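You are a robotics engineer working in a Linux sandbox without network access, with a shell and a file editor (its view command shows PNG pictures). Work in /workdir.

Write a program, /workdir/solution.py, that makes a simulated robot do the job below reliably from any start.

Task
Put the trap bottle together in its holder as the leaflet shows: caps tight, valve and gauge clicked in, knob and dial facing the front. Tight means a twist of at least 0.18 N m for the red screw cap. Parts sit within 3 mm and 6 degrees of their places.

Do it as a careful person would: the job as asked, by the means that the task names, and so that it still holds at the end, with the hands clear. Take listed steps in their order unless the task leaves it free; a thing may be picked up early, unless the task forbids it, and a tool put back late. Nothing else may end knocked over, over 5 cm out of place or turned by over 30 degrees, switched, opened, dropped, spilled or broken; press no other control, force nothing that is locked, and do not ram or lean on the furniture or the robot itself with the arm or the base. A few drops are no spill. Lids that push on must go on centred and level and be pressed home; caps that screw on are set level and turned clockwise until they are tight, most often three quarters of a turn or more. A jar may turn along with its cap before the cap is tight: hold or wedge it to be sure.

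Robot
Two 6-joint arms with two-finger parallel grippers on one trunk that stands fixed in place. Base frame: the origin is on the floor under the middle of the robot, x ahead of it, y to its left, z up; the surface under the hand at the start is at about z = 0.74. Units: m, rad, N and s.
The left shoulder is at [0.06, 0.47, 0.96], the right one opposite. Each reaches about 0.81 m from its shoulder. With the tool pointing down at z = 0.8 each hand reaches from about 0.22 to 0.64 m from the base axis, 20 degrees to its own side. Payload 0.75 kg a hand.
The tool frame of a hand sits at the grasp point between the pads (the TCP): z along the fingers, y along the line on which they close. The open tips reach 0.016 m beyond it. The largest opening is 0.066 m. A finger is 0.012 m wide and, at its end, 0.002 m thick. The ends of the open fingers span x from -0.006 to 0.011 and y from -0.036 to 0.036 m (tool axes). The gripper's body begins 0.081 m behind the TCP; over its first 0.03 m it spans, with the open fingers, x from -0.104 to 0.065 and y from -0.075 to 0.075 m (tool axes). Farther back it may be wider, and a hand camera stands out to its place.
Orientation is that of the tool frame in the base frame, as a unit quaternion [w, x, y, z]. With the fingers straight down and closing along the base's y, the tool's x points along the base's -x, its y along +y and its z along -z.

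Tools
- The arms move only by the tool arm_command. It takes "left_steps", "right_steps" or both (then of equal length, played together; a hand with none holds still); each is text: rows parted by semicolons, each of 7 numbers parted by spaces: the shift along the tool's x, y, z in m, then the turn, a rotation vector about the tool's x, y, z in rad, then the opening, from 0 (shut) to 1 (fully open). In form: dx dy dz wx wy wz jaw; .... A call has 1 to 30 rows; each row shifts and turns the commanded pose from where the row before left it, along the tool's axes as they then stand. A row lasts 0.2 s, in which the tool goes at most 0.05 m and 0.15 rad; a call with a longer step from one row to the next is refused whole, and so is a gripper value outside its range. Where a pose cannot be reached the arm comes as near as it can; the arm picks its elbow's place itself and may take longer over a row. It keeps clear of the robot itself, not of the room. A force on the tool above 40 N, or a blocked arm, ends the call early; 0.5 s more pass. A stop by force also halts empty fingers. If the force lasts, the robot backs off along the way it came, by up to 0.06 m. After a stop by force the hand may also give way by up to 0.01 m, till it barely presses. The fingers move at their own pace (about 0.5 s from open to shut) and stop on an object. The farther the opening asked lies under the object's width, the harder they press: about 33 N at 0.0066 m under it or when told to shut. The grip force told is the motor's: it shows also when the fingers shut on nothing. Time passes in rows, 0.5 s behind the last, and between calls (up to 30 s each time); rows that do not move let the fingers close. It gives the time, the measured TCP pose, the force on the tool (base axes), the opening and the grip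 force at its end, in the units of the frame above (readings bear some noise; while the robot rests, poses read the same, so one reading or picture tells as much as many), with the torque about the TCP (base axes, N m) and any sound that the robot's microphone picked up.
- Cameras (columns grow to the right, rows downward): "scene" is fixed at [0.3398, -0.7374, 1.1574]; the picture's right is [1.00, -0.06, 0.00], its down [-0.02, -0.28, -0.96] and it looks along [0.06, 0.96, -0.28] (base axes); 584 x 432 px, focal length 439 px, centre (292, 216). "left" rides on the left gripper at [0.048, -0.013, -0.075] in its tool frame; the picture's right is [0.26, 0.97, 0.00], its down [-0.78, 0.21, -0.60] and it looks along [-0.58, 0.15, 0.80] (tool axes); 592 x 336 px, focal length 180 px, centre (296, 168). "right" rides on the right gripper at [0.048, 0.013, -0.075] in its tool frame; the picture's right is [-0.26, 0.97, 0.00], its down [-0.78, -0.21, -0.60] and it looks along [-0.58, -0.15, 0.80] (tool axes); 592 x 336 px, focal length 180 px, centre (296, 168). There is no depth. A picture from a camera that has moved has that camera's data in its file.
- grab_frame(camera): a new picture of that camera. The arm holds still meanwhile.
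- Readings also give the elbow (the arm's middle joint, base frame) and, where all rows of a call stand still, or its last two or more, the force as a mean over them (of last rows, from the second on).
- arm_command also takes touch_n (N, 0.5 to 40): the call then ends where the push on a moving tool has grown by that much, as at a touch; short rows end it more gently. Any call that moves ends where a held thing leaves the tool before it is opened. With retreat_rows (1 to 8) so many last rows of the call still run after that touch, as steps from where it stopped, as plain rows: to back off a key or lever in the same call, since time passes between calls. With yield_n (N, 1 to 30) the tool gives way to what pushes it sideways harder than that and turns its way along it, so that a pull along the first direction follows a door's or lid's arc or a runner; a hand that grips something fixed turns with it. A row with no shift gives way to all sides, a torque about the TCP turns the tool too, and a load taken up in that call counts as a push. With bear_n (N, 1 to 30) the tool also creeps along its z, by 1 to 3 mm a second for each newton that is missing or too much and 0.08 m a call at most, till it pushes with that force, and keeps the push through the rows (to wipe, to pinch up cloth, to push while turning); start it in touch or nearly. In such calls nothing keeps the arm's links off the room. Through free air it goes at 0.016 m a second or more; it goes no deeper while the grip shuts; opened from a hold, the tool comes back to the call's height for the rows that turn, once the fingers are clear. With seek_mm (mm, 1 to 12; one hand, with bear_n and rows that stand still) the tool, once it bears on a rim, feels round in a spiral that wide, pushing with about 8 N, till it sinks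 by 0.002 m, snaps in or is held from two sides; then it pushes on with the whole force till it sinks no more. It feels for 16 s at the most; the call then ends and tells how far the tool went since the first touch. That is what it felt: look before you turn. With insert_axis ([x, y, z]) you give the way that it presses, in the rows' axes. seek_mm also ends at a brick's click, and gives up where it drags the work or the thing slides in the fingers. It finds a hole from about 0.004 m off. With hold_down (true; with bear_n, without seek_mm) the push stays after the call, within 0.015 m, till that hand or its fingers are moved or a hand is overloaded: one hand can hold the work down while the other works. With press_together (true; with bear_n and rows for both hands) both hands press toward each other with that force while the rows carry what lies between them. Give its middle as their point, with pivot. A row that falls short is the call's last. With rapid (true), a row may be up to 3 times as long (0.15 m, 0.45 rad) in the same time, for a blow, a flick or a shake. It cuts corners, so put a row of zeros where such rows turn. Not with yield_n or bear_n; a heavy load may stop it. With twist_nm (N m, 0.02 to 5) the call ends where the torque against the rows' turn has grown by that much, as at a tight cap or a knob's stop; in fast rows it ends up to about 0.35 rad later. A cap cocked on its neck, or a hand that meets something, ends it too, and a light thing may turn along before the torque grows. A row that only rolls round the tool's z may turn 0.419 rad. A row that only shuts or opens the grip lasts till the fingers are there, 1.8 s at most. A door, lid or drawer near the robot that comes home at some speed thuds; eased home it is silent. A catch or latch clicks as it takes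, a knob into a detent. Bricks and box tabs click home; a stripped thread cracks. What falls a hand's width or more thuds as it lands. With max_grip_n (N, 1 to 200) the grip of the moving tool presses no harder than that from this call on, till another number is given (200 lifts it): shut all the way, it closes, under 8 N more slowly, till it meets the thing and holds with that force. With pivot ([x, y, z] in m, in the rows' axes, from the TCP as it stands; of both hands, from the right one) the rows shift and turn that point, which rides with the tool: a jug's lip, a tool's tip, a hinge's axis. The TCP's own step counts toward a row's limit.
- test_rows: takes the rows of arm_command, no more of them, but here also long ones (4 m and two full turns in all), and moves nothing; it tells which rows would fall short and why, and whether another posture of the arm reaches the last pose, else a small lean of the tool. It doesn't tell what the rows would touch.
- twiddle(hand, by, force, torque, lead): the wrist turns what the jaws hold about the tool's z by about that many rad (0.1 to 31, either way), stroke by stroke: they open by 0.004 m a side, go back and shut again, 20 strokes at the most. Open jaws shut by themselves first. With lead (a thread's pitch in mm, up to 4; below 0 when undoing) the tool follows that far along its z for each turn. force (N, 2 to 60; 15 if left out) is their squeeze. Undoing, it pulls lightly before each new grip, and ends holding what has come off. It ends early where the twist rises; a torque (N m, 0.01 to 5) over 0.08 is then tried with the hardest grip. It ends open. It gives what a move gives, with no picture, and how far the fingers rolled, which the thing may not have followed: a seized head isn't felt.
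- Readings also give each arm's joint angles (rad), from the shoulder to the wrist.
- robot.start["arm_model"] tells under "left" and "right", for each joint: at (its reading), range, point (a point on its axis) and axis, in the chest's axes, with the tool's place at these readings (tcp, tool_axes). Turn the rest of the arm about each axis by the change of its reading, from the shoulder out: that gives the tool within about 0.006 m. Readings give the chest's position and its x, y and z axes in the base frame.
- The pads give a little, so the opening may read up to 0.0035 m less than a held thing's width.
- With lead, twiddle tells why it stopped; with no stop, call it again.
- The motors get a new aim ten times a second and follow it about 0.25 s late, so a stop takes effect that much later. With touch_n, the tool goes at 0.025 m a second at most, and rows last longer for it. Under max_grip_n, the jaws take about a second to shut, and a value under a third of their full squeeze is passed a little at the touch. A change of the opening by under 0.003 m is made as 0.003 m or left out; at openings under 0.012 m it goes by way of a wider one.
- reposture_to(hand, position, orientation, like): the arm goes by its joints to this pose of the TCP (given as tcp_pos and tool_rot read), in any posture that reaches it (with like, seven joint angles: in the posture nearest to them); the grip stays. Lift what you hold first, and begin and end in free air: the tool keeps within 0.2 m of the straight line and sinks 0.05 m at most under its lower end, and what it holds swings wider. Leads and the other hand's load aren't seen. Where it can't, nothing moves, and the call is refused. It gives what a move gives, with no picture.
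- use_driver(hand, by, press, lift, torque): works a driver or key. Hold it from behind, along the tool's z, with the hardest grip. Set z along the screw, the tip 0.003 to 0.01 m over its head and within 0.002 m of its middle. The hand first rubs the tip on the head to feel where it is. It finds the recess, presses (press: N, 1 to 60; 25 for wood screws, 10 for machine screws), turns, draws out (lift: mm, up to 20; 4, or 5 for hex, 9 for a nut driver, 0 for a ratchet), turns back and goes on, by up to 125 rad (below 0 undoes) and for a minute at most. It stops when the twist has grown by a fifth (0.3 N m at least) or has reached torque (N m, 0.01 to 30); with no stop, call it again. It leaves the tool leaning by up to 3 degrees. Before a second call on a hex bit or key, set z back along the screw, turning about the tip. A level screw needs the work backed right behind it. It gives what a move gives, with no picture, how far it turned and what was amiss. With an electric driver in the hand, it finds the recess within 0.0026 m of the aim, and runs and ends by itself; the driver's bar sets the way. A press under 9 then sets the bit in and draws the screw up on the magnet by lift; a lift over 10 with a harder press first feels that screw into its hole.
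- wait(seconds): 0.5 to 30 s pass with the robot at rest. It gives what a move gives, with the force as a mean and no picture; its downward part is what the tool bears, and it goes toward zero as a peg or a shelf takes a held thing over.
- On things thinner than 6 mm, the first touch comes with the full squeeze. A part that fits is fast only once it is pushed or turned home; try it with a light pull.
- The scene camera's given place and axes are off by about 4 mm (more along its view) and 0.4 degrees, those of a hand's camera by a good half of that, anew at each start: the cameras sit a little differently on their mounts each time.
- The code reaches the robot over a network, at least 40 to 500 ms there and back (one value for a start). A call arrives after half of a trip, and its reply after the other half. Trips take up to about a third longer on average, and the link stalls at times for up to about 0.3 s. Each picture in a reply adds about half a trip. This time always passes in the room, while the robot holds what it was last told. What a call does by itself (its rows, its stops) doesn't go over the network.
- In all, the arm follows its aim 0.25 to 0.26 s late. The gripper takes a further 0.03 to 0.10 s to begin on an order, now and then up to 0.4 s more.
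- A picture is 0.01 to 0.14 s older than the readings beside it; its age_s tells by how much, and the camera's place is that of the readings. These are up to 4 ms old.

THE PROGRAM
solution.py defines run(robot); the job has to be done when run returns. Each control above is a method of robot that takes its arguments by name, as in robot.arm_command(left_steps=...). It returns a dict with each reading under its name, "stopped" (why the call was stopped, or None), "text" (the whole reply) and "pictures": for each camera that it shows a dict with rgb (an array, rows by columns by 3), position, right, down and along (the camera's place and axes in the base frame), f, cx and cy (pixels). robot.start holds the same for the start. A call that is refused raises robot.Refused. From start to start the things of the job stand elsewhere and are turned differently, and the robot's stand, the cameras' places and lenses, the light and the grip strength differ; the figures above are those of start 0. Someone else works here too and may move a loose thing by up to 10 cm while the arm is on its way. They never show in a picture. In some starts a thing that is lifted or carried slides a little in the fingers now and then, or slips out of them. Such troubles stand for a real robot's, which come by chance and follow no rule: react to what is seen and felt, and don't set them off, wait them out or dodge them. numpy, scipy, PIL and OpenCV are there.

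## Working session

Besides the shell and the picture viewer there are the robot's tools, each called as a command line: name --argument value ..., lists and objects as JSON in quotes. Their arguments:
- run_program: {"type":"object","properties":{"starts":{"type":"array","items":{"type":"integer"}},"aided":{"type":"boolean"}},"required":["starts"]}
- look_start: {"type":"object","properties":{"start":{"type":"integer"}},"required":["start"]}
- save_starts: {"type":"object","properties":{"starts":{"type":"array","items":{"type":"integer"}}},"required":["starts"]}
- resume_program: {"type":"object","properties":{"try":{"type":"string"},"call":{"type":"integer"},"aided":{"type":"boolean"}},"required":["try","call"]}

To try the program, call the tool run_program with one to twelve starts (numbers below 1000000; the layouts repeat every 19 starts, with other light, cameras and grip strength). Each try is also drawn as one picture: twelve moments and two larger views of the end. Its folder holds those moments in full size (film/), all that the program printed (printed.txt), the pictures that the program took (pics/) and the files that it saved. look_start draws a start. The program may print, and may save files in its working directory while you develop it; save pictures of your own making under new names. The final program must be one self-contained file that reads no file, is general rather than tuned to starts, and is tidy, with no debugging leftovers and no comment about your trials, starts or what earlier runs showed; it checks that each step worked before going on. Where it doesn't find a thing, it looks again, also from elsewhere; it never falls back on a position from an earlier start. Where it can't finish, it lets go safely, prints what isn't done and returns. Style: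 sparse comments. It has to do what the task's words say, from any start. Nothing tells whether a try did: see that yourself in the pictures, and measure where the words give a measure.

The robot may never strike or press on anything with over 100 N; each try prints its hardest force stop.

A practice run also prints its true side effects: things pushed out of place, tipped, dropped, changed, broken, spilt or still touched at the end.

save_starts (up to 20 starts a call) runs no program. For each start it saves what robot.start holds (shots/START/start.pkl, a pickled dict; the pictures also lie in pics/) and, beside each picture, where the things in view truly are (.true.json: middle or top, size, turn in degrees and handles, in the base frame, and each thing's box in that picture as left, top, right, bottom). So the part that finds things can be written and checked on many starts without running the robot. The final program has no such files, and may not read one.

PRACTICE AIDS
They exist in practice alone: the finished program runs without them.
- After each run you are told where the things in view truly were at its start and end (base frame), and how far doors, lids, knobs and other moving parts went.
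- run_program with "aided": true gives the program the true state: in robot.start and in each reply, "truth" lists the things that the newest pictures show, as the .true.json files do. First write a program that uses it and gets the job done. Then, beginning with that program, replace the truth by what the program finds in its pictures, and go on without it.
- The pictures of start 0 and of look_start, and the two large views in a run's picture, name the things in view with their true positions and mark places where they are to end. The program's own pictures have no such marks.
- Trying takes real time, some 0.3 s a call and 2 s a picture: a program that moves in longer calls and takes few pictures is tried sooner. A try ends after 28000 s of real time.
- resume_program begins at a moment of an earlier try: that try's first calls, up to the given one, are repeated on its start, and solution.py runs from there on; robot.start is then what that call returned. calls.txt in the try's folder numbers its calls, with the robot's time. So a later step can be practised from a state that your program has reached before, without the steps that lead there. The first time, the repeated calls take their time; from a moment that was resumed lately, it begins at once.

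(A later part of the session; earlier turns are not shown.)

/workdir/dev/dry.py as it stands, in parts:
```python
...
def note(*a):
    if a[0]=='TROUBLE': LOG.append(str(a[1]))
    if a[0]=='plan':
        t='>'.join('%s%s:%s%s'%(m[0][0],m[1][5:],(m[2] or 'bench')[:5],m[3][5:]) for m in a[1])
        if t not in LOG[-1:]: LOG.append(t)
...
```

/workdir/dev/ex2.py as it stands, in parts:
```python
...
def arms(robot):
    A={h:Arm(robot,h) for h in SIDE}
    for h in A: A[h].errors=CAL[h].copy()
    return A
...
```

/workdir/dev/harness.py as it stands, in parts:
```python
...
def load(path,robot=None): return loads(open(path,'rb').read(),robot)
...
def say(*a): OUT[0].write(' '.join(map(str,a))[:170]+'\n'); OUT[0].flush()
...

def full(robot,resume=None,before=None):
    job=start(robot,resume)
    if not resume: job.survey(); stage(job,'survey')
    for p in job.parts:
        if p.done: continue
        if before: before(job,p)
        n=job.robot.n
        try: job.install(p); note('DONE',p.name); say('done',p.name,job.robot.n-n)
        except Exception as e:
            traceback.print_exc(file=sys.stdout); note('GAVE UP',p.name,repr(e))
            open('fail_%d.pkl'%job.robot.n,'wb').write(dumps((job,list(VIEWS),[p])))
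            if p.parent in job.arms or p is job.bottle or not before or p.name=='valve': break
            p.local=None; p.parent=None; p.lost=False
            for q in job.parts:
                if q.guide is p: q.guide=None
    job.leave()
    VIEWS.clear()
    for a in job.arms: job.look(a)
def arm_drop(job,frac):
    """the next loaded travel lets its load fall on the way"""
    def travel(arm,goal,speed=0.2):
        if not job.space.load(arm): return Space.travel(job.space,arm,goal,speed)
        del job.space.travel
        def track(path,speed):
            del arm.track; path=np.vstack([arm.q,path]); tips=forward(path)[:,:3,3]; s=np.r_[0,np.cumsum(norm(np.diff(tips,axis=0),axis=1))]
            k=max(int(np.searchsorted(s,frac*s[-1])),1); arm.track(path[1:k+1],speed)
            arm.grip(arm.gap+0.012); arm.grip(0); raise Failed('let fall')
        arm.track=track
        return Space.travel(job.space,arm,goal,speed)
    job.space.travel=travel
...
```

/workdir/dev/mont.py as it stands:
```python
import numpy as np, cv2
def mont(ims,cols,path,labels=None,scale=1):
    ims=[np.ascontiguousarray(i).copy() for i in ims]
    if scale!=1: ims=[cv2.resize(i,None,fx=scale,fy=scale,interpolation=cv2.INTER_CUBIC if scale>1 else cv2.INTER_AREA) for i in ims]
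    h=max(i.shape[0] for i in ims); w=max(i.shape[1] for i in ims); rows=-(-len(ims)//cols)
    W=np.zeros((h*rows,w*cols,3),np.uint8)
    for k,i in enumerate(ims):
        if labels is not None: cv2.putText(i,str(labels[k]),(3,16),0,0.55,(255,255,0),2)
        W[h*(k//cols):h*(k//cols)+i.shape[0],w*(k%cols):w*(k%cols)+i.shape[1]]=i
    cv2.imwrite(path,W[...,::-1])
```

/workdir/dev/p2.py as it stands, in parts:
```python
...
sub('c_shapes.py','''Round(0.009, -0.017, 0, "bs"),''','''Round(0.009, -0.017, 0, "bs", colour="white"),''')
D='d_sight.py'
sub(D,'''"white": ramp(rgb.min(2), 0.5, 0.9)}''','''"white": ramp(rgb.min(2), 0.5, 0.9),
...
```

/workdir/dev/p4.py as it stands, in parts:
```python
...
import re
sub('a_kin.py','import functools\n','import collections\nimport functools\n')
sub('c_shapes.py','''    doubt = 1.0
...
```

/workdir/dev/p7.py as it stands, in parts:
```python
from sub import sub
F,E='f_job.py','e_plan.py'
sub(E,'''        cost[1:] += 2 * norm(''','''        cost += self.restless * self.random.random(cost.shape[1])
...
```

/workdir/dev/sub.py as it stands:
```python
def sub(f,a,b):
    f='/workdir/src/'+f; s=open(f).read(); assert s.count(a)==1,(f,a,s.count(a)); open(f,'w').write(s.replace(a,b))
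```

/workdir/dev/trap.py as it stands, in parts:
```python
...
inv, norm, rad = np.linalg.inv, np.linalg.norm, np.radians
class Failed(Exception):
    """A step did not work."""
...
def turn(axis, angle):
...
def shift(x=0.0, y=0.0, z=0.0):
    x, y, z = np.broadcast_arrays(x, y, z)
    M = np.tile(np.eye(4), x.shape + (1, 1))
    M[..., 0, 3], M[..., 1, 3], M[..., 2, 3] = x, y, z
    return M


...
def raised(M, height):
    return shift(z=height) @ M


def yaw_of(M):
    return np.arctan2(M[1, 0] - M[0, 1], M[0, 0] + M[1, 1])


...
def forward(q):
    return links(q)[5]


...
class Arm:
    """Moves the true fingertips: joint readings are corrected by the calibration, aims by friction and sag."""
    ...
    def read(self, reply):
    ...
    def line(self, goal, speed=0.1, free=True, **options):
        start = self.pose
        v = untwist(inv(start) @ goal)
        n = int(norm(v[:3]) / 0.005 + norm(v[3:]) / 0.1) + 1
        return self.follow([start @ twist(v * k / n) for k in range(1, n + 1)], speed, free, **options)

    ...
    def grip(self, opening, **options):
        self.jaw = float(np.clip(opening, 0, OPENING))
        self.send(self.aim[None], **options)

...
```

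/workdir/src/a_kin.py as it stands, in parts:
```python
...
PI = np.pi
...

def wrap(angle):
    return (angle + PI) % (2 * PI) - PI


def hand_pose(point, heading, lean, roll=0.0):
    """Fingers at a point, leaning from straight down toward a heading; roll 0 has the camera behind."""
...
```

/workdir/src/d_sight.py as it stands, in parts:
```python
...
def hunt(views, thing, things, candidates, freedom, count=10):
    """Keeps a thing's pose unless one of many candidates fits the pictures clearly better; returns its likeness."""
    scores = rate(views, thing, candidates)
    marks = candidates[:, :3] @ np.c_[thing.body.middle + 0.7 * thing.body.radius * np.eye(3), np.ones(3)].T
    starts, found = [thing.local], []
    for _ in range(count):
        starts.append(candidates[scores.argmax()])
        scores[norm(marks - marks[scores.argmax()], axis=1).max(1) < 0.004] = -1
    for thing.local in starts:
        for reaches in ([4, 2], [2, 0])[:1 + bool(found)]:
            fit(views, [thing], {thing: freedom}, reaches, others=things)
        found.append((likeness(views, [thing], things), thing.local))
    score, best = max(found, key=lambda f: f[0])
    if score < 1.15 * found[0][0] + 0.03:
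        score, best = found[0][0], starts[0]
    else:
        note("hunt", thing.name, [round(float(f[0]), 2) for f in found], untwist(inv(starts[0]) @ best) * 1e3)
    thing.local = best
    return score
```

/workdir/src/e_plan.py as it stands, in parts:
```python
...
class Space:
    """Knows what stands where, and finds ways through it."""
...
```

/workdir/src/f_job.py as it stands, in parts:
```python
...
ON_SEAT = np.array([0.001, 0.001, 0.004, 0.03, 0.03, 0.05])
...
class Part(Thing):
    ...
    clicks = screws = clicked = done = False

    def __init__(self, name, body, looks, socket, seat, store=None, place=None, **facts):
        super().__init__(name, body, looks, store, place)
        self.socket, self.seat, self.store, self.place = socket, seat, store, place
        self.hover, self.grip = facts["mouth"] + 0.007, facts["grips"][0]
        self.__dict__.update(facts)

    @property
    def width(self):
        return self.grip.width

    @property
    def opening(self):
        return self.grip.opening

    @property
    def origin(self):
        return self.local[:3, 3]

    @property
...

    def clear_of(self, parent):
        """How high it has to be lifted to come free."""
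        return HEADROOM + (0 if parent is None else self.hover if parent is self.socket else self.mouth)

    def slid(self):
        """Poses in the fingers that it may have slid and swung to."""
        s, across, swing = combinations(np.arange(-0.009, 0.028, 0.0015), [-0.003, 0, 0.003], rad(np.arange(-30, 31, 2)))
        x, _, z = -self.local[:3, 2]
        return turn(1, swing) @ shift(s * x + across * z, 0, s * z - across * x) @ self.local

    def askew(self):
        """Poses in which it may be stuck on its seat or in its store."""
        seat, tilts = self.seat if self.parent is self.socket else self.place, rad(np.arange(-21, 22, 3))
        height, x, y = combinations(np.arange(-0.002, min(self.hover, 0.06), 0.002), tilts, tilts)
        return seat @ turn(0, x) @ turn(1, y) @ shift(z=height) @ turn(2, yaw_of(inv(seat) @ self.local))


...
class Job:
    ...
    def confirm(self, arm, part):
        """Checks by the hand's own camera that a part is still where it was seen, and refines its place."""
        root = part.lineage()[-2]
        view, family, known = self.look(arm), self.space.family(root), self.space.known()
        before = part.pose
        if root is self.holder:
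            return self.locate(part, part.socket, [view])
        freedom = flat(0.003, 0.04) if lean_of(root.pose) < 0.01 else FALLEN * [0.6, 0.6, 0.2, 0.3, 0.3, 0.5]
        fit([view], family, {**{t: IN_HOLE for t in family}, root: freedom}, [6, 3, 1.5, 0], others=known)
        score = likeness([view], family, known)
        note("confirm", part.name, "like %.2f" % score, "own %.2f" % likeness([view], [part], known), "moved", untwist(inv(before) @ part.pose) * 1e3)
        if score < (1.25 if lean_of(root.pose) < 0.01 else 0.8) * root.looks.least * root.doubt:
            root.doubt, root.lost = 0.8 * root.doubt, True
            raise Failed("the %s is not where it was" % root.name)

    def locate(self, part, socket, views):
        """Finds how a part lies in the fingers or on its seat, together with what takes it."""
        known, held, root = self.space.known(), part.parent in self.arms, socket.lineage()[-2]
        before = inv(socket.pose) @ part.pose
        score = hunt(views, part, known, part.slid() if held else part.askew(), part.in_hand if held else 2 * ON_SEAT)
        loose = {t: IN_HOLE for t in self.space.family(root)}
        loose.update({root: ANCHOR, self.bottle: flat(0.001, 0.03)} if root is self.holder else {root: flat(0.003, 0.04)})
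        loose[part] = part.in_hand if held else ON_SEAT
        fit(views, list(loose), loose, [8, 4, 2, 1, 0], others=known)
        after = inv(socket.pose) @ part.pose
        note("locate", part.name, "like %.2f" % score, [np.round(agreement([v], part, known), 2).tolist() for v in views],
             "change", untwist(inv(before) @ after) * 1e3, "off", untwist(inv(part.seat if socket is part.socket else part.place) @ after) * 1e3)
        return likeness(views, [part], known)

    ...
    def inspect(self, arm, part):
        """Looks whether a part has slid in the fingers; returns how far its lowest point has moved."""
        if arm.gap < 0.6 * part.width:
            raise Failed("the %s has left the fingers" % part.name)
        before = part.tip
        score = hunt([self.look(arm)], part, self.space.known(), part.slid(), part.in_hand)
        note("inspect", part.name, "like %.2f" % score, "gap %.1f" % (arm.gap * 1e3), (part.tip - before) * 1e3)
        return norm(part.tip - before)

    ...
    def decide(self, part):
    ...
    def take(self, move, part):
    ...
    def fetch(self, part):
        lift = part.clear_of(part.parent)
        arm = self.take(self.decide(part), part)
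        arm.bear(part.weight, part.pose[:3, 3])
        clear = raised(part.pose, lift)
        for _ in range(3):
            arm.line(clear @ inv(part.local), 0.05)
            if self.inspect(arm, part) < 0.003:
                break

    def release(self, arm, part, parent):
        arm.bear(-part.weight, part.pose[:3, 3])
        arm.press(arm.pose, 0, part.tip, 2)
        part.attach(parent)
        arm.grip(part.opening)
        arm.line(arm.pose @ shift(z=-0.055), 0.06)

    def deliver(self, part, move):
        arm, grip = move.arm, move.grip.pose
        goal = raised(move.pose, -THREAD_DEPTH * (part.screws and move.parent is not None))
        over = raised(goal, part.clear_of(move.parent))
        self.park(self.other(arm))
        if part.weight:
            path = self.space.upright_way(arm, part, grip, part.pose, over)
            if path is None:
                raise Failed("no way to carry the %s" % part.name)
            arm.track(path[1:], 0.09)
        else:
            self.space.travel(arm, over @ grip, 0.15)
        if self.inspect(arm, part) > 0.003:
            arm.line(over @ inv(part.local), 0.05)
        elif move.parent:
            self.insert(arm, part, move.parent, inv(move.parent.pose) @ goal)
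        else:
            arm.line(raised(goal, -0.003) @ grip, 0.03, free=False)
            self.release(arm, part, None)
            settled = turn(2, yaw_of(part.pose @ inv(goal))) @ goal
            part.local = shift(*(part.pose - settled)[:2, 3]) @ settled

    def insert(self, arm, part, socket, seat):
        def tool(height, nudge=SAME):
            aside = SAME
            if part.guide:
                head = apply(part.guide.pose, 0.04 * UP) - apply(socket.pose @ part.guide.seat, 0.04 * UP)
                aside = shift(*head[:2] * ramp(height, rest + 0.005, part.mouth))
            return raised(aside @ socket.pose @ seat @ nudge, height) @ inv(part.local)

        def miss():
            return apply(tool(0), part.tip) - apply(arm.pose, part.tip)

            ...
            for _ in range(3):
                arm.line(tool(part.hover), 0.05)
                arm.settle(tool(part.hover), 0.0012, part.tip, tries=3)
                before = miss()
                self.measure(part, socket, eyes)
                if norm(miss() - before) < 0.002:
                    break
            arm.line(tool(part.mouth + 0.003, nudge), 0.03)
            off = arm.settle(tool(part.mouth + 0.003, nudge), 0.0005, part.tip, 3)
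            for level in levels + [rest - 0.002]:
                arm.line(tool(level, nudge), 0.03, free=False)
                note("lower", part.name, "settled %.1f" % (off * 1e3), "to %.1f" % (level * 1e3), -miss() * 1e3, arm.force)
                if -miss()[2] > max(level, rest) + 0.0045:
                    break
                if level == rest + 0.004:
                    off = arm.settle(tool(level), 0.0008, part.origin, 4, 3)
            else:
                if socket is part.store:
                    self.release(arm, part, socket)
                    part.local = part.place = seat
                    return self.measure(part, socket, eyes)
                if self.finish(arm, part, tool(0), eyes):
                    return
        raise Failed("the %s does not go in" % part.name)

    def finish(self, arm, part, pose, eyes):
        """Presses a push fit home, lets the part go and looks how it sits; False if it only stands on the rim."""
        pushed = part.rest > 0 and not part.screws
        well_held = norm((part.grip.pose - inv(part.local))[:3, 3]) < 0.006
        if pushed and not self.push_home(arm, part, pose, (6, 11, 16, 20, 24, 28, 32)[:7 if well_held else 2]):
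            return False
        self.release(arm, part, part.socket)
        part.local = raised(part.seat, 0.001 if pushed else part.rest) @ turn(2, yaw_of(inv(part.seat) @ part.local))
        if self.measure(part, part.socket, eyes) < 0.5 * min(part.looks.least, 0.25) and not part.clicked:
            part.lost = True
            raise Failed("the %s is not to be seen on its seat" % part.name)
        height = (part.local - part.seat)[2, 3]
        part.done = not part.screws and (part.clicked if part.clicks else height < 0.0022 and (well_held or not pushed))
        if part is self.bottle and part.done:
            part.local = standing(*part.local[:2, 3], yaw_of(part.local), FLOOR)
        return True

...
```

```bash
cd /workdir/dev; python - <<'E'
s=open('harness.py').read()
a=s.index('def arm_drop'); 
s=s[:a]+'''DROP=[None]
_travel=Space.travel; _track=Arm.track; _send=Arm.send
ARMED=[None]
def travel(s,arm,goal,speed=0.2):
    if DROP[0] is not None and s.load(arm): ARMED[0]=DROP[0]; DROP[0]=None
    try: return _travel(s,arm,goal,speed)
    finally: ARMED[0]=None
def track(arm,path,speed=0.12,free=True,**o):
    if ARMED[0] is None: return _track(arm,path,speed,free,**o)
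    frac=ARMED[0]; ARMED[0]=None
    path=np.vstack([arm.q,path]); tips=forward(path)[:,:3,3]; s=np.r_[0,np.cumsum(norm(np.diff(tips,axis=0),axis=1))]
    k=max(int(np.searchsorted(s,frac*s[-1])),1); _track(arm,path[1:k+1],speed)
    arm.grip(arm.gap+0.012); arm.grip(0); raise Failed('let fall')
SENT=[]
def send(arm,aims,**o):
    q0,a0,sag=arm.q.copy(),arm.aim.copy(),arm.sag.copy()
    try: return _send(arm,aims,**o)
    finally:
        caller=[f.name for f in traceback.extract_stack()[-7:-1]]
        SENT.append(dict(n=getattr(arm.robot,'n',0),hand=arm.hand,q0=q0,a0=a0,sag=sag,aims=np.array(aims),q=arm.q.copy(),aim=arm.aim.copy(),force=arm.force,torque=arm.torque,gap=arm.gap,caller=caller,o=o))
Space.travel=travel; Arm.track=track; Arm.send=send
def dropping(robot,names=None,lo=0.05,hi=0.9,resume=None):
    def before(job,p):
        DROP[0]=None
        if p is not job.bottle and (names is None or any(n in p.name for n in names)):
            DROP[0]=np.random.default_rng(int(abs(job.arms[0].errors[0])*1e8)+job.robot.n).uniform(lo,hi)
    full(robot,resume,before=before)
def guarded(f):
    def g(*a,**k):
        try: return f(*a,**k)
        except Exception as e:
            traceback.print_exc(file=sys.stdout); say('CRASH',repr(e))
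        finally:
            sys.stdout.flush(); pickle.dump(SENT,open('sent.pkl','wb'))
    return g
full=guarded(full)
'''
s=s.replace("def full(robot,resume=None,before=None):","def full(robot,resume=None,before=None,upto=None):")
s=s.replace("        if p.done: continue\n","        if p.done: continue\n        if upto is not None and job.parts.index(p)>upto: return\n")
open('harness.py','w').write(s)
E
cat build.py; python build.py; cd ..; ls runs/029_start86/stage*; cat > solution.py <<'E'
import sys; sys.path.insert(0,'/workdir/dev')
from harness import *
def run(robot): full(robot,'/workdir/runs/029_start86/stage_48.pkl',upto=0)
E
python -c "import solution"
```

```text
import glob
src=''.join(open(f).read() for f in sorted(glob.glob('/workdir/src/[a-z]_*.py')))
open('/workdir/dev/trap.py','w').write(src+'\n\ndef note(*a): print("   ",*a)\ndef stage(job,name): pass\n')
runs/029_start86/stage_156.pkl
runs/029_start86/stage_216.pkl
runs/029_start86/stage_38.pkl
runs/029_start86/stage_48.pkl
```

resume_program --try "029_start86" --call 48 --aided true

```text
start 86: the program ran to its end; ended at 127 s after 32 calls; force stops 0; side effects: none; picture: runs/030_start86/film.png
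truly, at the start (base frame, m): three-neck bottle middle [0.461, -0.201, 0.81], turned 83.0 degrees; long dip tube middle [0.504, 0.153, 0.833], turned -107.0 degrees; short outlet tube middle [0.489, 0.103, 0.876], turned -107.0 degrees; red screw cap middle [0.347, 0.169, 0.749], turned -111.0 degrees; red screw cap middle [0.35, -0.018, 0.749], turned -177.0 degrees; vent valve middle [0.306, -0.135, 0.782], turned -72.0 degrees; vacuum gauge middle [0.334, -0.194, 0.789], turned -72.0 degrees; tube stand middle [0.496, 0.128, 0.806], turned -107.0 degrees; fitting block middle [0.325, -0.166, 0.753], turned -72.0 degrees; orange plug middle [0.451, -0.429, 0.746], turned 90.0 degrees; orange lead middle [0.359, -0.452, 0.743]; orange plug middle [0.451, -0.476, 0.746], turned 90.0 degrees; orange plug middle [0.451, -0.524, 0.746], turned 90.0 degrees; leaflet middle [0.706, -0.028, 0.873], turned -103.0 degrees; orange lead middle [0.359, -0.547, 0.743]; orange plug middle [0.451, -0.571, 0.746], turned 90.0 degrees
truly, at the end (base frame, m): three-neck bottle middle [0.469, -0.061, 0.816], turned -90.0 degrees; long dip tube middle [0.504, 0.153, 0.833], turned -107.0 degrees; short outlet tube middle [0.489, 0.103, 0.876], turned -107.0 degrees; red screw cap middle [0.347, 0.169, 0.749], turned -111.0 degrees; red screw cap middle [0.35, -0.018, 0.749], turned -177.0 degrees; vent valve middle [0.306, -0.135, 0.782], turned -72.0 degrees; fitting block middle [0.325, -0.166, 0.753], turned -72.0 degrees; tube stand middle [0.496, 0.128, 0.806], turned -107.0 degrees; leaflet middle [0.706, -0.028, 0.873], turned -103.0 degrees; orange plug middle [0.451, -0.429, 0.746], turned 90.0 degrees; orange lead middle [0.359, -0.452, 0.743]; orange plug middle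 [0.451, -0.476, 0.746], turned 90.0 degrees
done bottle 32
```

```bash
cd /workdir; cat > dev/sent.py <<'E'
import sys; sys.path.insert(0,'/workdir/dev')
from harness import *
S=pickle.load(open(sys.argv[1]+'/sent.pkl','rb'))
lo,hi=int(sys.argv[2]),int(sys.argv[3])
for s in S:
    if lo<=s['n']<=hi:
        d=(forward(s['q'])-forward(s['q0']))[:3,3]*1e3
        print(s['n'],s['hand'][0],[c for c in s['caller'] if c in('settle','line','press','grip','travel')],len(s['aims']),'dq',(s['q']-s['q0'])*1e3,'lag',(s['aim']-s['q'])*1e3,'sag',s['sag']*1e3,'dx',d,'F',s['force'])
E
grep "lower\|locate" runs/030_start86/log.txt | cut -c1-200; python dev/sent.py runs/030_start86 48 80 | sed 's/  */ /g'
```

```text
   58 108s locate bottle like 0.33 [[0.29, 778.46], [0.5, 444.58]] change [  0.6  -3.7   0.4 -18.    2.9  10.9] off [ -2.5  -2.   39.4 -18.8   9.1  14.2]
   63 111s locate bottle like 0.33 [[0.3, 779.7], [0.48, 443.36]] change [-0.2 -0.3 -0.4 -0.5 -0.2  0.5] off [-2.1  0.  35.2 -0.   1.1 -0.9]
   73 121s lower bottle settled 1.3 to 17.0 [ 0.3  1.4 20.6] [ 0.2 -0.9 -2.9]
   74 122s lower bottle settled 1.3 to 4.0 [-0.2  0.2  5.3] [-4.3 -2.  -4.3]
   75 123s lower bottle settled 0.4 to -2.0 [0.5 1.2 2.7] [-0.1  0.8 -3.5]
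   80 126s locate bottle like 0.36 [[0.39, 835.36], [0.4, 442.81]] change [ 0.2  1.8 -0.3  5.5 -7.4 -7.1] off [ 0.2  1.8 -0.3  5.5 -7.4 -8.2]
50 r [] 40 dq [ 40.2 201. -502.4 299.9 20.9 -3286.9] lag [ -7. -29.2 -33.2 6.4 1.7 -7. ] sag [ -3.3 -39.6 -19.2 -4.7 3.1 3.5] dx [ 34.3 133.4 40.8] F [-6.9 -5.9 -6.3]
52 l ['travel', 'travel'] 22 dq [-1631.3 1230.6 -858.4 968.6 -227.7 -2863.4] lag [ -0.5 -2.4 -46.4 5.8 6.7 8.1] sag [ -2.8 -15.5 4.6 -9.5 -15.2 -0.4] dx [ 16.9 -594.6 -197.5] F [-1.7 6.2 0.6]
53 r ['line'] 3 dq [ 1.8 13.8 33. 3.7 -54.6 -10.5] lag [ 2. -37.8 3.7 11.7 -11.7 -7.1] sag [ -3.3 -41.7 -21.8 2.2 0.7 -1.6] dx [ 1.1 2.8 -17.2] F [ 0.5 -0.5 -3.2]
54 r ['settle'] 1 dq [ 0.3 -3.2 33. 14. -20.6 -4.7] lag [ 2.4 -68.8 -15.2 2.9 0.6 -2.9] sag [ -2.7 -47. -7.7 7.5 -7.5 -2.1] dx [-4.2 -0.2 -7.9] F [ 6.7 6. -5.5]
55 r ['settle'] 1 dq [ 0.1 -12.8 0. -5.9 3.4 -0.2] lag [ 2.6 -60.4 -42.7 -2.2 10. 6.3] sag [ -2.4 -51.4 -16.2 3.5 -1.7 -2.1] dx [ 0.8 -0.7 7.3] F [ 1.7 0.7 -7.3]
56 r ['settle'] 1 dq [ -0.1 0.2 -16.9 -5.5 10.1 0.1] lag [ 3. -28.9 -41. 1.9 7.4 9.2] sag [ -2.2 -48.7 -31.3 2. 5.8 0.9] dx [2.1 0.5 5. ] F [-1.9 -2.2 -5.6]
59 r ['line'] 1 dq [ 3. 6.8 -15.5 -12.1 16.3 24.8] lag [ 4.6 -24.6 -42.2 -1.1 11. 7.7] sag [ -1.8 -46. -31.4 2. 4.9 3.8] dx [ 0.1 -0.5 0.3] F [-6.8 -5.4 -5. ]
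60 r ['settle'] 1 dq [ 0.4 8.5 -9.3 -3.6 10.8 2.5] lag [ 5.8 -29. -33.5 6.2 2.2 0.4] sag [ -0.2 -42. -32. 2.2 6.8 3.5] dx [-0.2 -0.7 -2.4] F [-6.5 -6.1 -5.7]
61 r ['settle'] 1 dq [ 3.1 1.9 3.2 2. -6.8 0.2] lag [ 3.8 -60.7 -17.7 7.7 1.6 -4.4] sag [ 1. -42.8 -32. 2.2 6.4 3.5] dx [-1.1 1.9 -1.9] F [ 4.7 3.6 -4.5]
64 r ['line'] 1 dq [ 3.7 -2.7 16.8 -0.6 -15.5 2.7] lag [ 3.3 -60. -16.3 8.6 3.3 -7.3] sag [ 1. -43.3 -29.1 3.5 5.8 1. ] dx [-1.8 1. -3.5] F [ 7.2 5.3 -4.6]
65 r ['settle'] 1 dq [ 0. -0.3 12.7 5. -0. -8.8] lag [ -4.7 -60.8 -27.3 4.5 10.9 -1.5] sag [ 1. -44.4 -27.4 4.4 6.3 -1.9] dx [-2.8 -1.2 -3.8] F [ 8.5 6.6 -5.5]
66 r ['settle'] 1 dq [ -0.5 -1.8 -14.2 -1.6 8.5 -0.7] lag [ -5.1 -59. -36.7 -0.8 2.8 10.6] sag [ 0.1 -44.4 -32.1 4.4 6.7 0.5] dx [1.7 0.7 5.4] F [-0.2 0. -6.2]
67 r ['settle'] 1 dq [-0.2 0.6 7.3 -3.3 -7.5 6.7] lag [ -5.3 -45.1 -22.6 1.4 3.3 8.5] sag [ -0.3 -44.4 -29.7 3.4 6.7 5.2] dx [ 0.3 -0.7 -2.6] F [ 3.8 3.6 -4.5]
68 r ['settle'] 1 dq [ -0.1 -0.7 -11.5 1.2 5.9 0.5] lag [ -5.5 -44.3 -31.3 7.2 0.9 -1.6] sag [ -0.5 -44.4 -30.9 3.4 6.8 4.6] dx [1. 1.2 4.1] F [-4.5 -3.5 -5.5]
69 r ['settle'] 1 dq [-0.5 0.1 7.5 3.7 -9.4 -2.2] lag [ -5.1 -44.4 -19.8 0.1 5.2 -0.1] sag [ -0.7 -44.4 -30.9 3.4 5.1 3.8] dx [-0.1 0.3 -2.1] F [ 2. 1.6 -4.5]
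70 r ['settle'] 1 dq [ 0.3 0.1 6.1 -5.1 9.9 0. ] lag [ -1.4 -44.5 -25.1 1.6 4.1 4.3] sag [ -0.7 -44.4 -30.1 3.4 6.9 3.8] dx [-2.1 -2.8 -2.5] F [-2.7 -2.5 -5.2]
71 r ['settle'] 1 dq [ 0.2 -0.4 -8.9 4.8 -3.2 -0.8] lag [ -5.5 -44.1 -35.2 4.8 -2.9 5.2] sag [ -0.7 -44.4 -30.1 4.2 3.7 3.8] dx [1.4 2.5 3.4] F [-2.3 -2.9 -5.2]
72 r ['settle'] 1 dq [ -0.5 0.4 14.8 -1. -14.1 3.8] lag [ -5.2 -44.5 -28.9 -1.2 8.8 5.8] sag [ -0.7 -44.4 -27.9 4.2 1.3 3.8] dx [-0.1 -0.9 -4.7] F [ 0.8 0. -5.7]
73 r ['line'] 3 dq [ -0. 4.3 20.2 1.3 -29.7 -2.9] lag [ -1.2 -23.8 -23.7 1.3 3.4 -6.5] sag [ -0.7 -44.4 -33.1 3. 6.8 3.8] dx [ 0.6 0.5 -8.2] F [ 0.2 -0.9 -2.9]
74 r ['line'] 3 dq [ -0.6 17.1 18.7 0.4 -29. -5.2] lag [ -0.7 -29.6 -19.7 2.4 -1.2 -6.7] sag [ -0.7 -44.4 -33.1 3. 6.8 3.8] dx [ 0.1 -0.6 -15.3] F [-4.3 -2. -4.3]
75 r ['line'] 2 dq [-0. 3. 3.5 1.4 -9.7 -4.2] lag [ -0.7 -26.7 -13.9 1.8 -6.5 -4.9] sag [ -0.7 -44.4 -33.1 3. 6.8 3.8] dx [ 0.5 0.6 -2.6] F [-0.1 0.8 -3.5]
76 r ['press'] 2 dq [ 0.5 0.5 -0.3 -0.3 8.3 -0.2] lag [ -1.2 -34.9 -26.6 1.3 -0.1 3.9] sag [ -0.7 -34.4 -26.9 0.9 8.2 3.8] dx [-1.4 -0.9 -0.4] F [-5.8 -5.1 -5.1]
77 r ['grip'] 1 dq [-0.3 -0.2 -3.5 0.1 -0.4 2.4] lag [ -0.9 -34.7 -23.1 1.2 0.3 1.6] sag [ -0.7 -34.4 -26.9 0.9 8.2 3.8] dx [0.9 0.6 1.3] F [-3.2 -3.1 -1.9]
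78 r ['line'] 6 dq [-12. -60.2 -84.2 -2.8 145.2 8.7] lag [ -6.9 -58.8 -2.6 -2.4 -12.2 3.6] sag [ -0.7 -34.4 -26.9 0.9 8.2 3.8] dx [ 0.6 -8.1 58.6] F [ 1.4 0.1 -2.6]
```

```bash
cd /workdir; sed -n 8,40p runs/029_start76/log.txt | cut -c1-200; cat runs/029_start76/printed.txt | head; ls runs/029_start76/film runs/029_start76/pics | tr '\n' ' '; cat dev/show.py
```

```text
== stage 38 after survey, clock 66, real 120
   38 66s plan [('right', 'lean 12', None, 'tilt 0'), ('left', 'lean 41', 'holder', 'tilt 0')]
   41 84s confirm bottle like 0.32 own 0.32 moved [-0.1  1.1  0.  -0.  -0.  -7.9]
         truth bottle: d[-0.7  2.2  0. ] yaw 141/141 tilt 0.0/0
   43 86s confirm bottle like 0.25 own 0.25 moved [-0.1  0.3  0.   0.  -0.  -9. ]
         truth bottle: d[-0.9  2.3  0. ] yaw 141/141 tilt 0.0/0
   51 94s inspect bottle like 0.23 gap 26.6 [0. 0. 0.]
         truth bottle: d[-0.7  2.6 -0.2] yaw 140/141 tilt 0.2/0
== stage 51 after bottle, clock 94, real 158
   51 94s plan [('right', 'lean 12', None, 'tilt 0'), ('left', 'lean 41', 'holder', 'tilt 0')]
   54 103s inspect bottle like 0.22 gap 26.6 [0. 0. 0.]
         truth bottle: d[ 0.1 -0.6 -0.5] yaw -50/-49 tilt 0.6/1
== stage 58 after bottle, clock 109, real 188
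   58 109s plan [('left', 'lean 41', 'holder', 'tilt 0')]
   62 120s confirm bottle like 0.25 own 0.25 moved [  0.8   2.5  -0.   -0.    0.  -15.4]
         truth bottle: d[ 0.9 -2.3 -0. ] yaw -51/-48 tilt 0.0/0
   64 122s confirm bottle like 0.25 own 0.25 moved [-1.1 -1.8 -0.   0.  -0.  26.9]
         truth bottle: d[ 0.9 -0.5 -0. ] yaw -49/-48 tilt 0.0/0
   72 129s hunt bottle [0.15, 0.21, 0.24, 0.22, 0.22, 0.23, 0.18, 0.17, 0.22, 0.11, 0.1] [  1.5  -6.7   6.3 -28.9 -11.9  14. ]
   72 129s inspect bottle like 0.24 gap 25.5 [ 1.  -1.5 -9.2]
         truth bottle: d[-2.1  3.1  6.6] yaw -48/-48 tilt 2.6/1
   74 130s inspect bottle like 0.24 gap 25.5 [0. 0. 0.]
         truth bottle: d[-2.1  2.4  6. ] yaw -49/-49 tilt 1.1/1
== stage 74 after bottle, clock 130, real 226
   74 130s plan [('left', 'lean 42', 'holder', 'tilt 0')]
      [75 133s] stopped in row 6 (left hand): the arm was blocked; the commanded pose is now the measured one
   75 133s TROUBLE the left arm was stopped: stopped in row 6 (left hand): the arm was blocked; the commanded pose is now the measured one
== stage 75 after bottle, clock 133, real 231
   78 135s inspect bottle like 0.25 gap 24.8 [0. 0. 0.]
         truth bottle: d[-1.7  2.8  5.4] yaw -57/-57 tilt 4.8/1
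   78 135s plan [('left', 'lean 42', 'holder', 'tilt 0')]
   80 139s inspect bottle like 0.24 gap 24.8 [0. 0. 0.]
         truth bottle: d[-0.8  2.9  5.4] yaw -90/-89 tilt 2.0/3
75 133s TROUBLE the left arm was stopped: stopped in row 6 (left hand): the arm was blocked; the commanded pose is now the measured one
done bottle 69
111 176s GAVE UP long tube AttributeError("Can't get local object 'arm_drop.<locals>.travel'")
Traceback (most recent call last):
  File "/workdir/dev/harness.py", line 112, in full
    try: job.install(p); note('DONE',p.name); say('done',p.name,job.robot.n-n)
         ~~~~~~~~~~~^^^
  File "/workdir/dev/trap.py", line 1655, in install
    self.step(part)
    ~~~~~~~~~^^^^^^
runs/029_start76/film: 00_0s.png 01_14s.png 02_28s.png 03_47s.png 04_61s.png 05_86s.png 06_102s.png 07_114s.png 08_129s.png 09_147s.png 10_165s.png 11_176s.png  runs/029_start76/pics: 000_left.json 000_left.png 000_right.json 000_right.png 000_scene.json 000_scene.png 004_left.json 004_left.png 006_left.json 006_left.png 009_left.json 009_left.png 011_left.json 011_left.png 014_left.json 014_left.png 016_left.json 016_left.png 019_left.json 019_left.png 021_left.json 021_left.png 023_left.json 023_left.png 027_right.json 027_right.png 029_right.json 029_right.png 032_right.json 032_right.png 034_right.json 034_right.png 037_right.json 037_right.png 039_right.json 039_right.png 042_right.json 042_right.png 044_right.json 044_right.png 046_right.json 046_right.png 050_right.json 050_right.png 053_right.json 053_right.png 062_right.json 062_right.png 066_right.json 066_right.png 076_left.json 076_left.png 079_left.json 079_left.png 088_left.json 088_left.png 090_left.json 090_left.png 094_left.json 094_left.png 097_left.json 097_left.png 105_left.json 105_left.png 106_right.json 106_right.png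 111_left.json 111_left.png 112_right.json 112_right.png 126_left.json 126_left.png 127_right.json 127_right.png 132_left.json 132_left.png from harness import *
from mont import mont
# show.py run scale half file...
run,scale,half=sys.argv[1],int(sys.argv[2]),int(sys.argv[3]); ims=[]; L=[]
for n in sys.argv[4:]:
    job,views,part=load(f'/workdir/runs/{run}/{n}.pkl')
    for v in views:
        revive(v); K=job.space.known(); c=middle(part[0]) if part and part[0].local is not None else None
        crop=(c,half) if half and c is not None else None
        ims+=[overlay(v,K,scale,crop)]; L.append(n+' '+v.arm.hand)
        if os.environ.get('RAW'): ims+=[overlay(v,[],scale,crop)]; L.append('')
mont(ims,int(os.environ.get('COLS',2)),'/workdir/v/a.png',L)
```

```bash
cd /workdir/dev; RAW=1 python show.py 029_start76 1 0 inspect_72 inspect_74 inspect_78; python - <<'E'
import cv2,numpy as np
a=cv2.imread('/workdir/v/a.png'); b=[cv2.imread('/workdir/runs/029_start76/film/'+n) for n in ('08_129s.png','09_147s.png')]
b=np.hstack([cv2.resize(x,(a.shape[1]//2,int(x.shape[0]*a.shape[1]/2/x.shape[1]))) for x in b])
cv2.imwrite('/workdir/v/a.png',np.vstack([a[:,:b.shape[1]],b]))
E
```

```text
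(no output)
```

View /workdir/v/a.png

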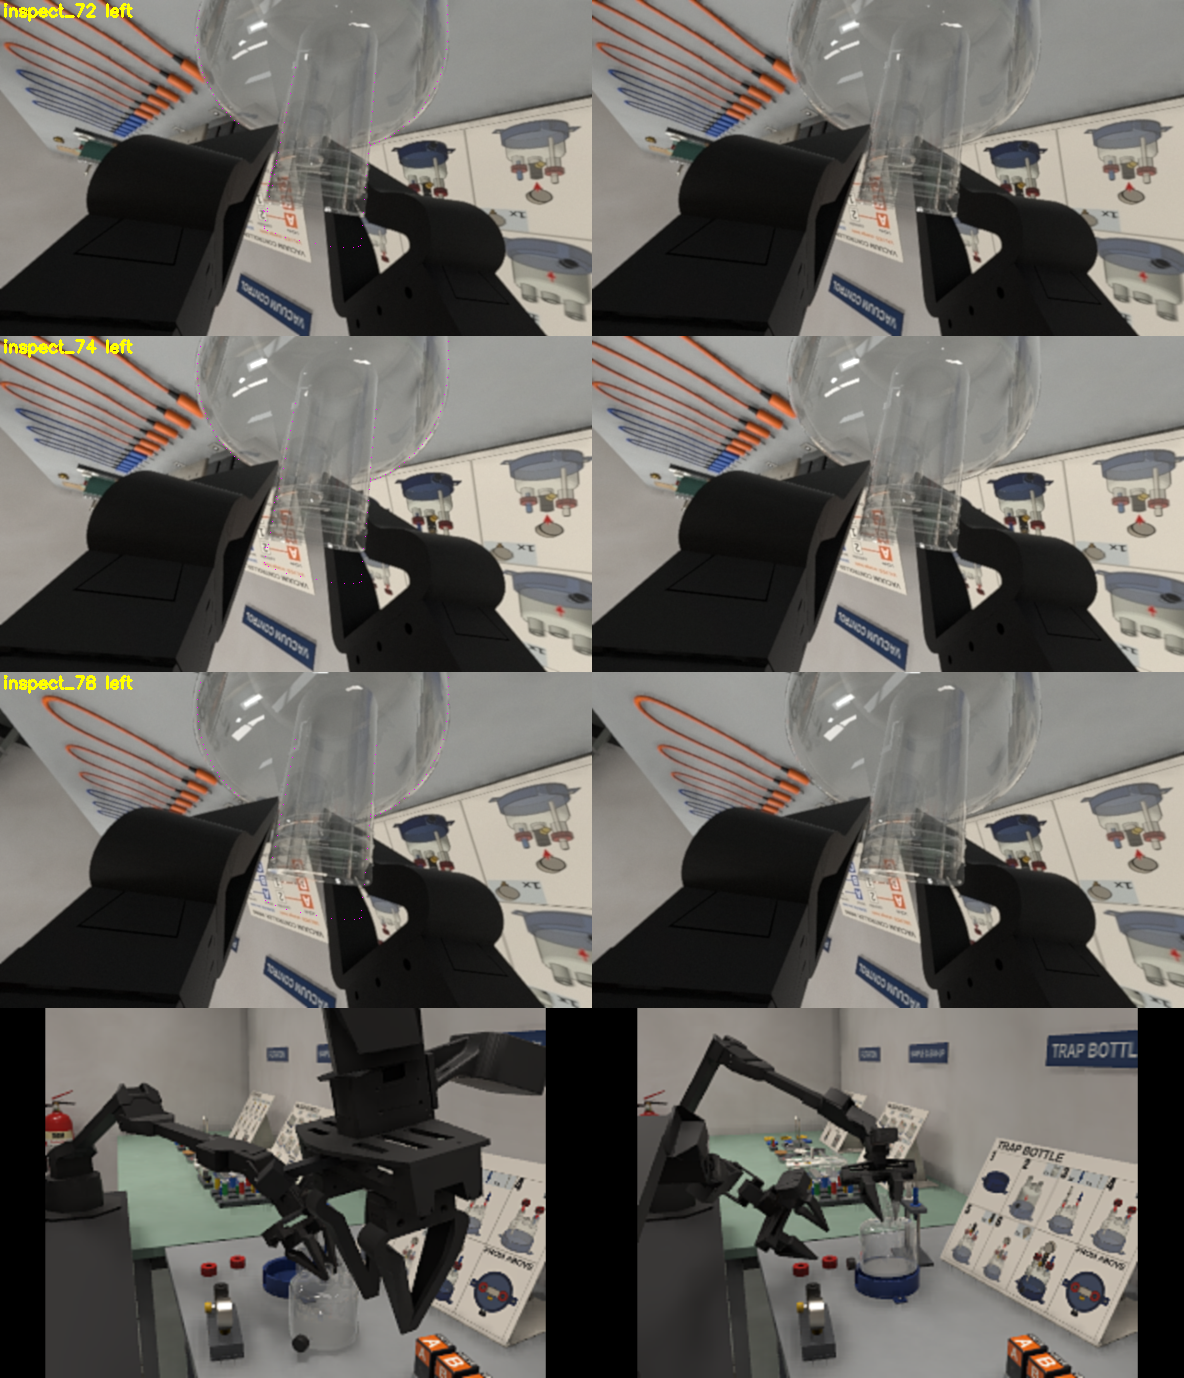

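```bash
cd /workdir/dev; cat sub.py; python - <<'E'
from sub import sub
sub('f_job.py','''            for level in levels + [rest - 0.002]:
                arm.line(tool(level, nudge), 0.03, free=False)
''','''            for level in levels + [rest - 0.002]:
                arm.line(tool(level, nudge), 0.03, free=False)
                lag = -miss()[2] - max(level, rest)
                if part.weight and lag > 0.0025:
                    arm.line(tool(level - min(lag, 0.006), nudge), 0.03, free=False)
''')
sub('f_job.py','''        clear = raised(part.pose, lift)
        for _ in range(3):
            arm.line(clear @ inv(part.local), 0.05)
            if self.inspect(arm, part) < 0.003:
                break
''','''        for _ in range(3):
            arm.line(raised(start, lift) @ inv(part.local), 0.05)
            if self.inspect(arm, part) < 0.003:
                break
            if part.weight and on_bench and not part.well_held:
                return self.set_down(arm, part, start)

    def set_down(self, arm, part, goal):
        arm.line(raised(goal, -0.003 - 0.0006 * part.weight) @ inv(part.local), 0.03, free=False)
        self.release(arm, part, None)
        settled = turn(2, yaw_of(part.pose @ inv(goal))) @ goal
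        part.local = shift(*(part.pose - settled)[:2, 3]) @ settled
''')
sub('f_job.py','''        lift = part.clear_of(part.parent)
        arm = self.take(self.decide(part), part)
''','''        lift, on_bench = part.clear_of(part.parent), part.parent is None
        arm = self.take(self.decide(part), part)
        start = part.pose
''')
sub('f_job.py','''            arm.line(raised(goal, -0.003) @ grip, 0.03, free=False)
            self.release(arm, part, None)
            settled = turn(2, yaw_of(part.pose @ inv(goal))) @ goal
            part.local = shift(*(part.pose - settled)[:2, 3]) @ settled
''','''            self.set_down(arm, part, goal)
''')
sub('f_job.py','''        well_held = norm((part.grip.pose - inv(part.local))[:3, 3]) < 0.006
''','''        well_held = part.well_held
''')
sub('f_job.py','''    def clear_of(self, parent):''','''    @property
    def well_held(self):
        return norm((self.grip.pose - inv(self.local))[:3, 3]) < 0.006

    def clear_of(self, parent):''')
E
python build.py
cat > final.py <<'E'
"""src -> self-contained file without the dev statements"""
import ast,glob,sys,re
src=''.join(open(f).read() for f in sorted(glob.glob('/workdir/src/[a-z]_*.py')))
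lines=src.split('\n'); drop=set()
for node in ast.walk(ast.parse(src)):
    if isinstance(node,ast.Expr) and isinstance(node.value,ast.Call) and getattr(node.value.func,'id','') in('note','stage'):
        drop|=set(range(node.lineno-1,node.end_lineno))
drop|={i for i,l in enumerate(lines) if l.endswith('# dev')}
out='\n'.join(l for i,l in enumerate(lines) if i not in drop)
out=re.sub(r'^(\s*)\w+ = (.*?)  # dev value$',r'\1\2',out,flags=re.M)
tree=ast.parse(out)
for f in ast.walk(tree):
    if isinstance(f,ast.FunctionDef):
        st={n.id for n in ast.walk(f) if isinstance(n,ast.Name) and isinstance(n.ctx,ast.Store)}|{a.arg for a in f.args.args}
        ld={n.id for n in ast.walk(f) if isinstance(n,ast.Name) and isinstance(n.ctx,ast.Load)}
        if st-ld-{'_','self'}: print('unused in',f.name,st-ld-{'_','self'})
names=[n.name for n in ast.walk(tree) if isinstance(n,(ast.FunctionDef,ast.ClassDef))]+[t.id for n in tree.body if isinstance(n,ast.Assign) for x in n.targets for t in ast.walk(x) if isinstance(t,ast.Name)]
for n in set(names):
    if len(re.findall(r'\b%s\b'%n,out))<2 and n not in('run',): print('unused name',n)
print('long lines',[i+1 for i,l in enumerate(out.split('\n')) if len(l)>130],len(out.split('\n')),'lines')
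open(sys.argv[1] if len(sys.argv)>1 else '/workdir/dev/final_solution.py','w').write(out)
E
python - <<'E'
from sub import sub
sub('d_sight.py','''    else:
        note("hunt"''','''    else:  # dev
        note("hunt"''')
sub('f_job.py','''        before = part.pose
        if root is self.holder:''','''        before = part.pose  # dev
        if root is self.holder:''')
sub('f_job.py','''        before = inv(socket.pose) @ part.pose
        score = hunt(views, part, known, part.slid() if held else part.askew(), part.in_hand if held else 2 * ON_SEAT)
''','''        before = inv(socket.pose) @ part.pose  # dev
        score = hunt(views, part, known, part.slid() if held else part.askew(), part.in_hand if held else 2 * ON_SEAT)  # dev value
''')
sub('f_job.py','''        after = inv(socket.pose) @ part.pose
''','''        after = inv(socket.pose) @ part.pose  # dev
''')
sub('f_job.py','''part.slid(), part.in_hand)
        note("inspect"''','''part.slid(), part.in_hand)  # dev value
        note("inspect"''')
sub('f_job.py','''part.tip, 3)
''','''part.tip, 3)  # dev value
''')
sub('f_job.py','''part.origin, 4, 3)
''','''part.origin, 4, 3)  # dev value
''')
E
python build.py; python final.py; python dry.py 0 1 2>&1 | tail -20
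```

```text
def sub(f,a,b):
    f='/workdir/src/'+f; s=open(f).read(); assert s.count(a)==1,(f,a,s.count(a)); open(f,'w').write(s.replace(a,b))
unused in agreement {'glass', 'points'}
unused in match_blue {'things'}
unused in places {'score'}
unused in edges {'eye'}
unused name wrap
long lines [970, 978, 1174, 1212, 1217] 1694 lines

== 0 [bottl 2s] r12:bench0>l41:holde0 l41:holde0 [long  1s] l35:bottl0 [short 1s] l35:bottl0 [left  1s] l30:bottl0 strokes left 90 [right 2s] l30:bottl0 strokes left 90 [valve 2s] l35:bottl0 [gauge 1s] l40:valve0 
== 1 [bottl 2s] r12:bench0>l41:holde0 l41:holde0 [long  1s] l35:bottl0 [short 1s] l35:bottl0 [left  2s] l30:bottl0 strokes left 90 [right 3s] l30:bottl0 strokes left 90 [valve 1s] l35:bottl0 [gauge 1s] l60:valve0 
```

```bash
cd /workdir/dev; python - <<'E'
from sub import sub
sub('a_kin.py','''def wrap(angle):
    return (angle + PI) % (2 * PI) - PI


''','')
s=open('harness.py').read()
s=s.replace("BODIES=","def wrap(a): return (a+PI)%(2*PI)-PI\nBODIES=",1)
open('harness.py','w').write(s)
E
python build.py; python final.py; cd ..; cat > solution.py <<'E'
import sys; sys.path.insert(0,'/workdir/dev')
from harness import *
def run(robot): dropping(robot)
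E
python -c "import solution"
```

```text
unused in agreement {'glass', 'points'}
unused in match_blue {'things'}
unused in places {'score'}
unused in edges {'eye'}
long lines [966, 974, 1170, 1208, 1213] 1690 lines
```

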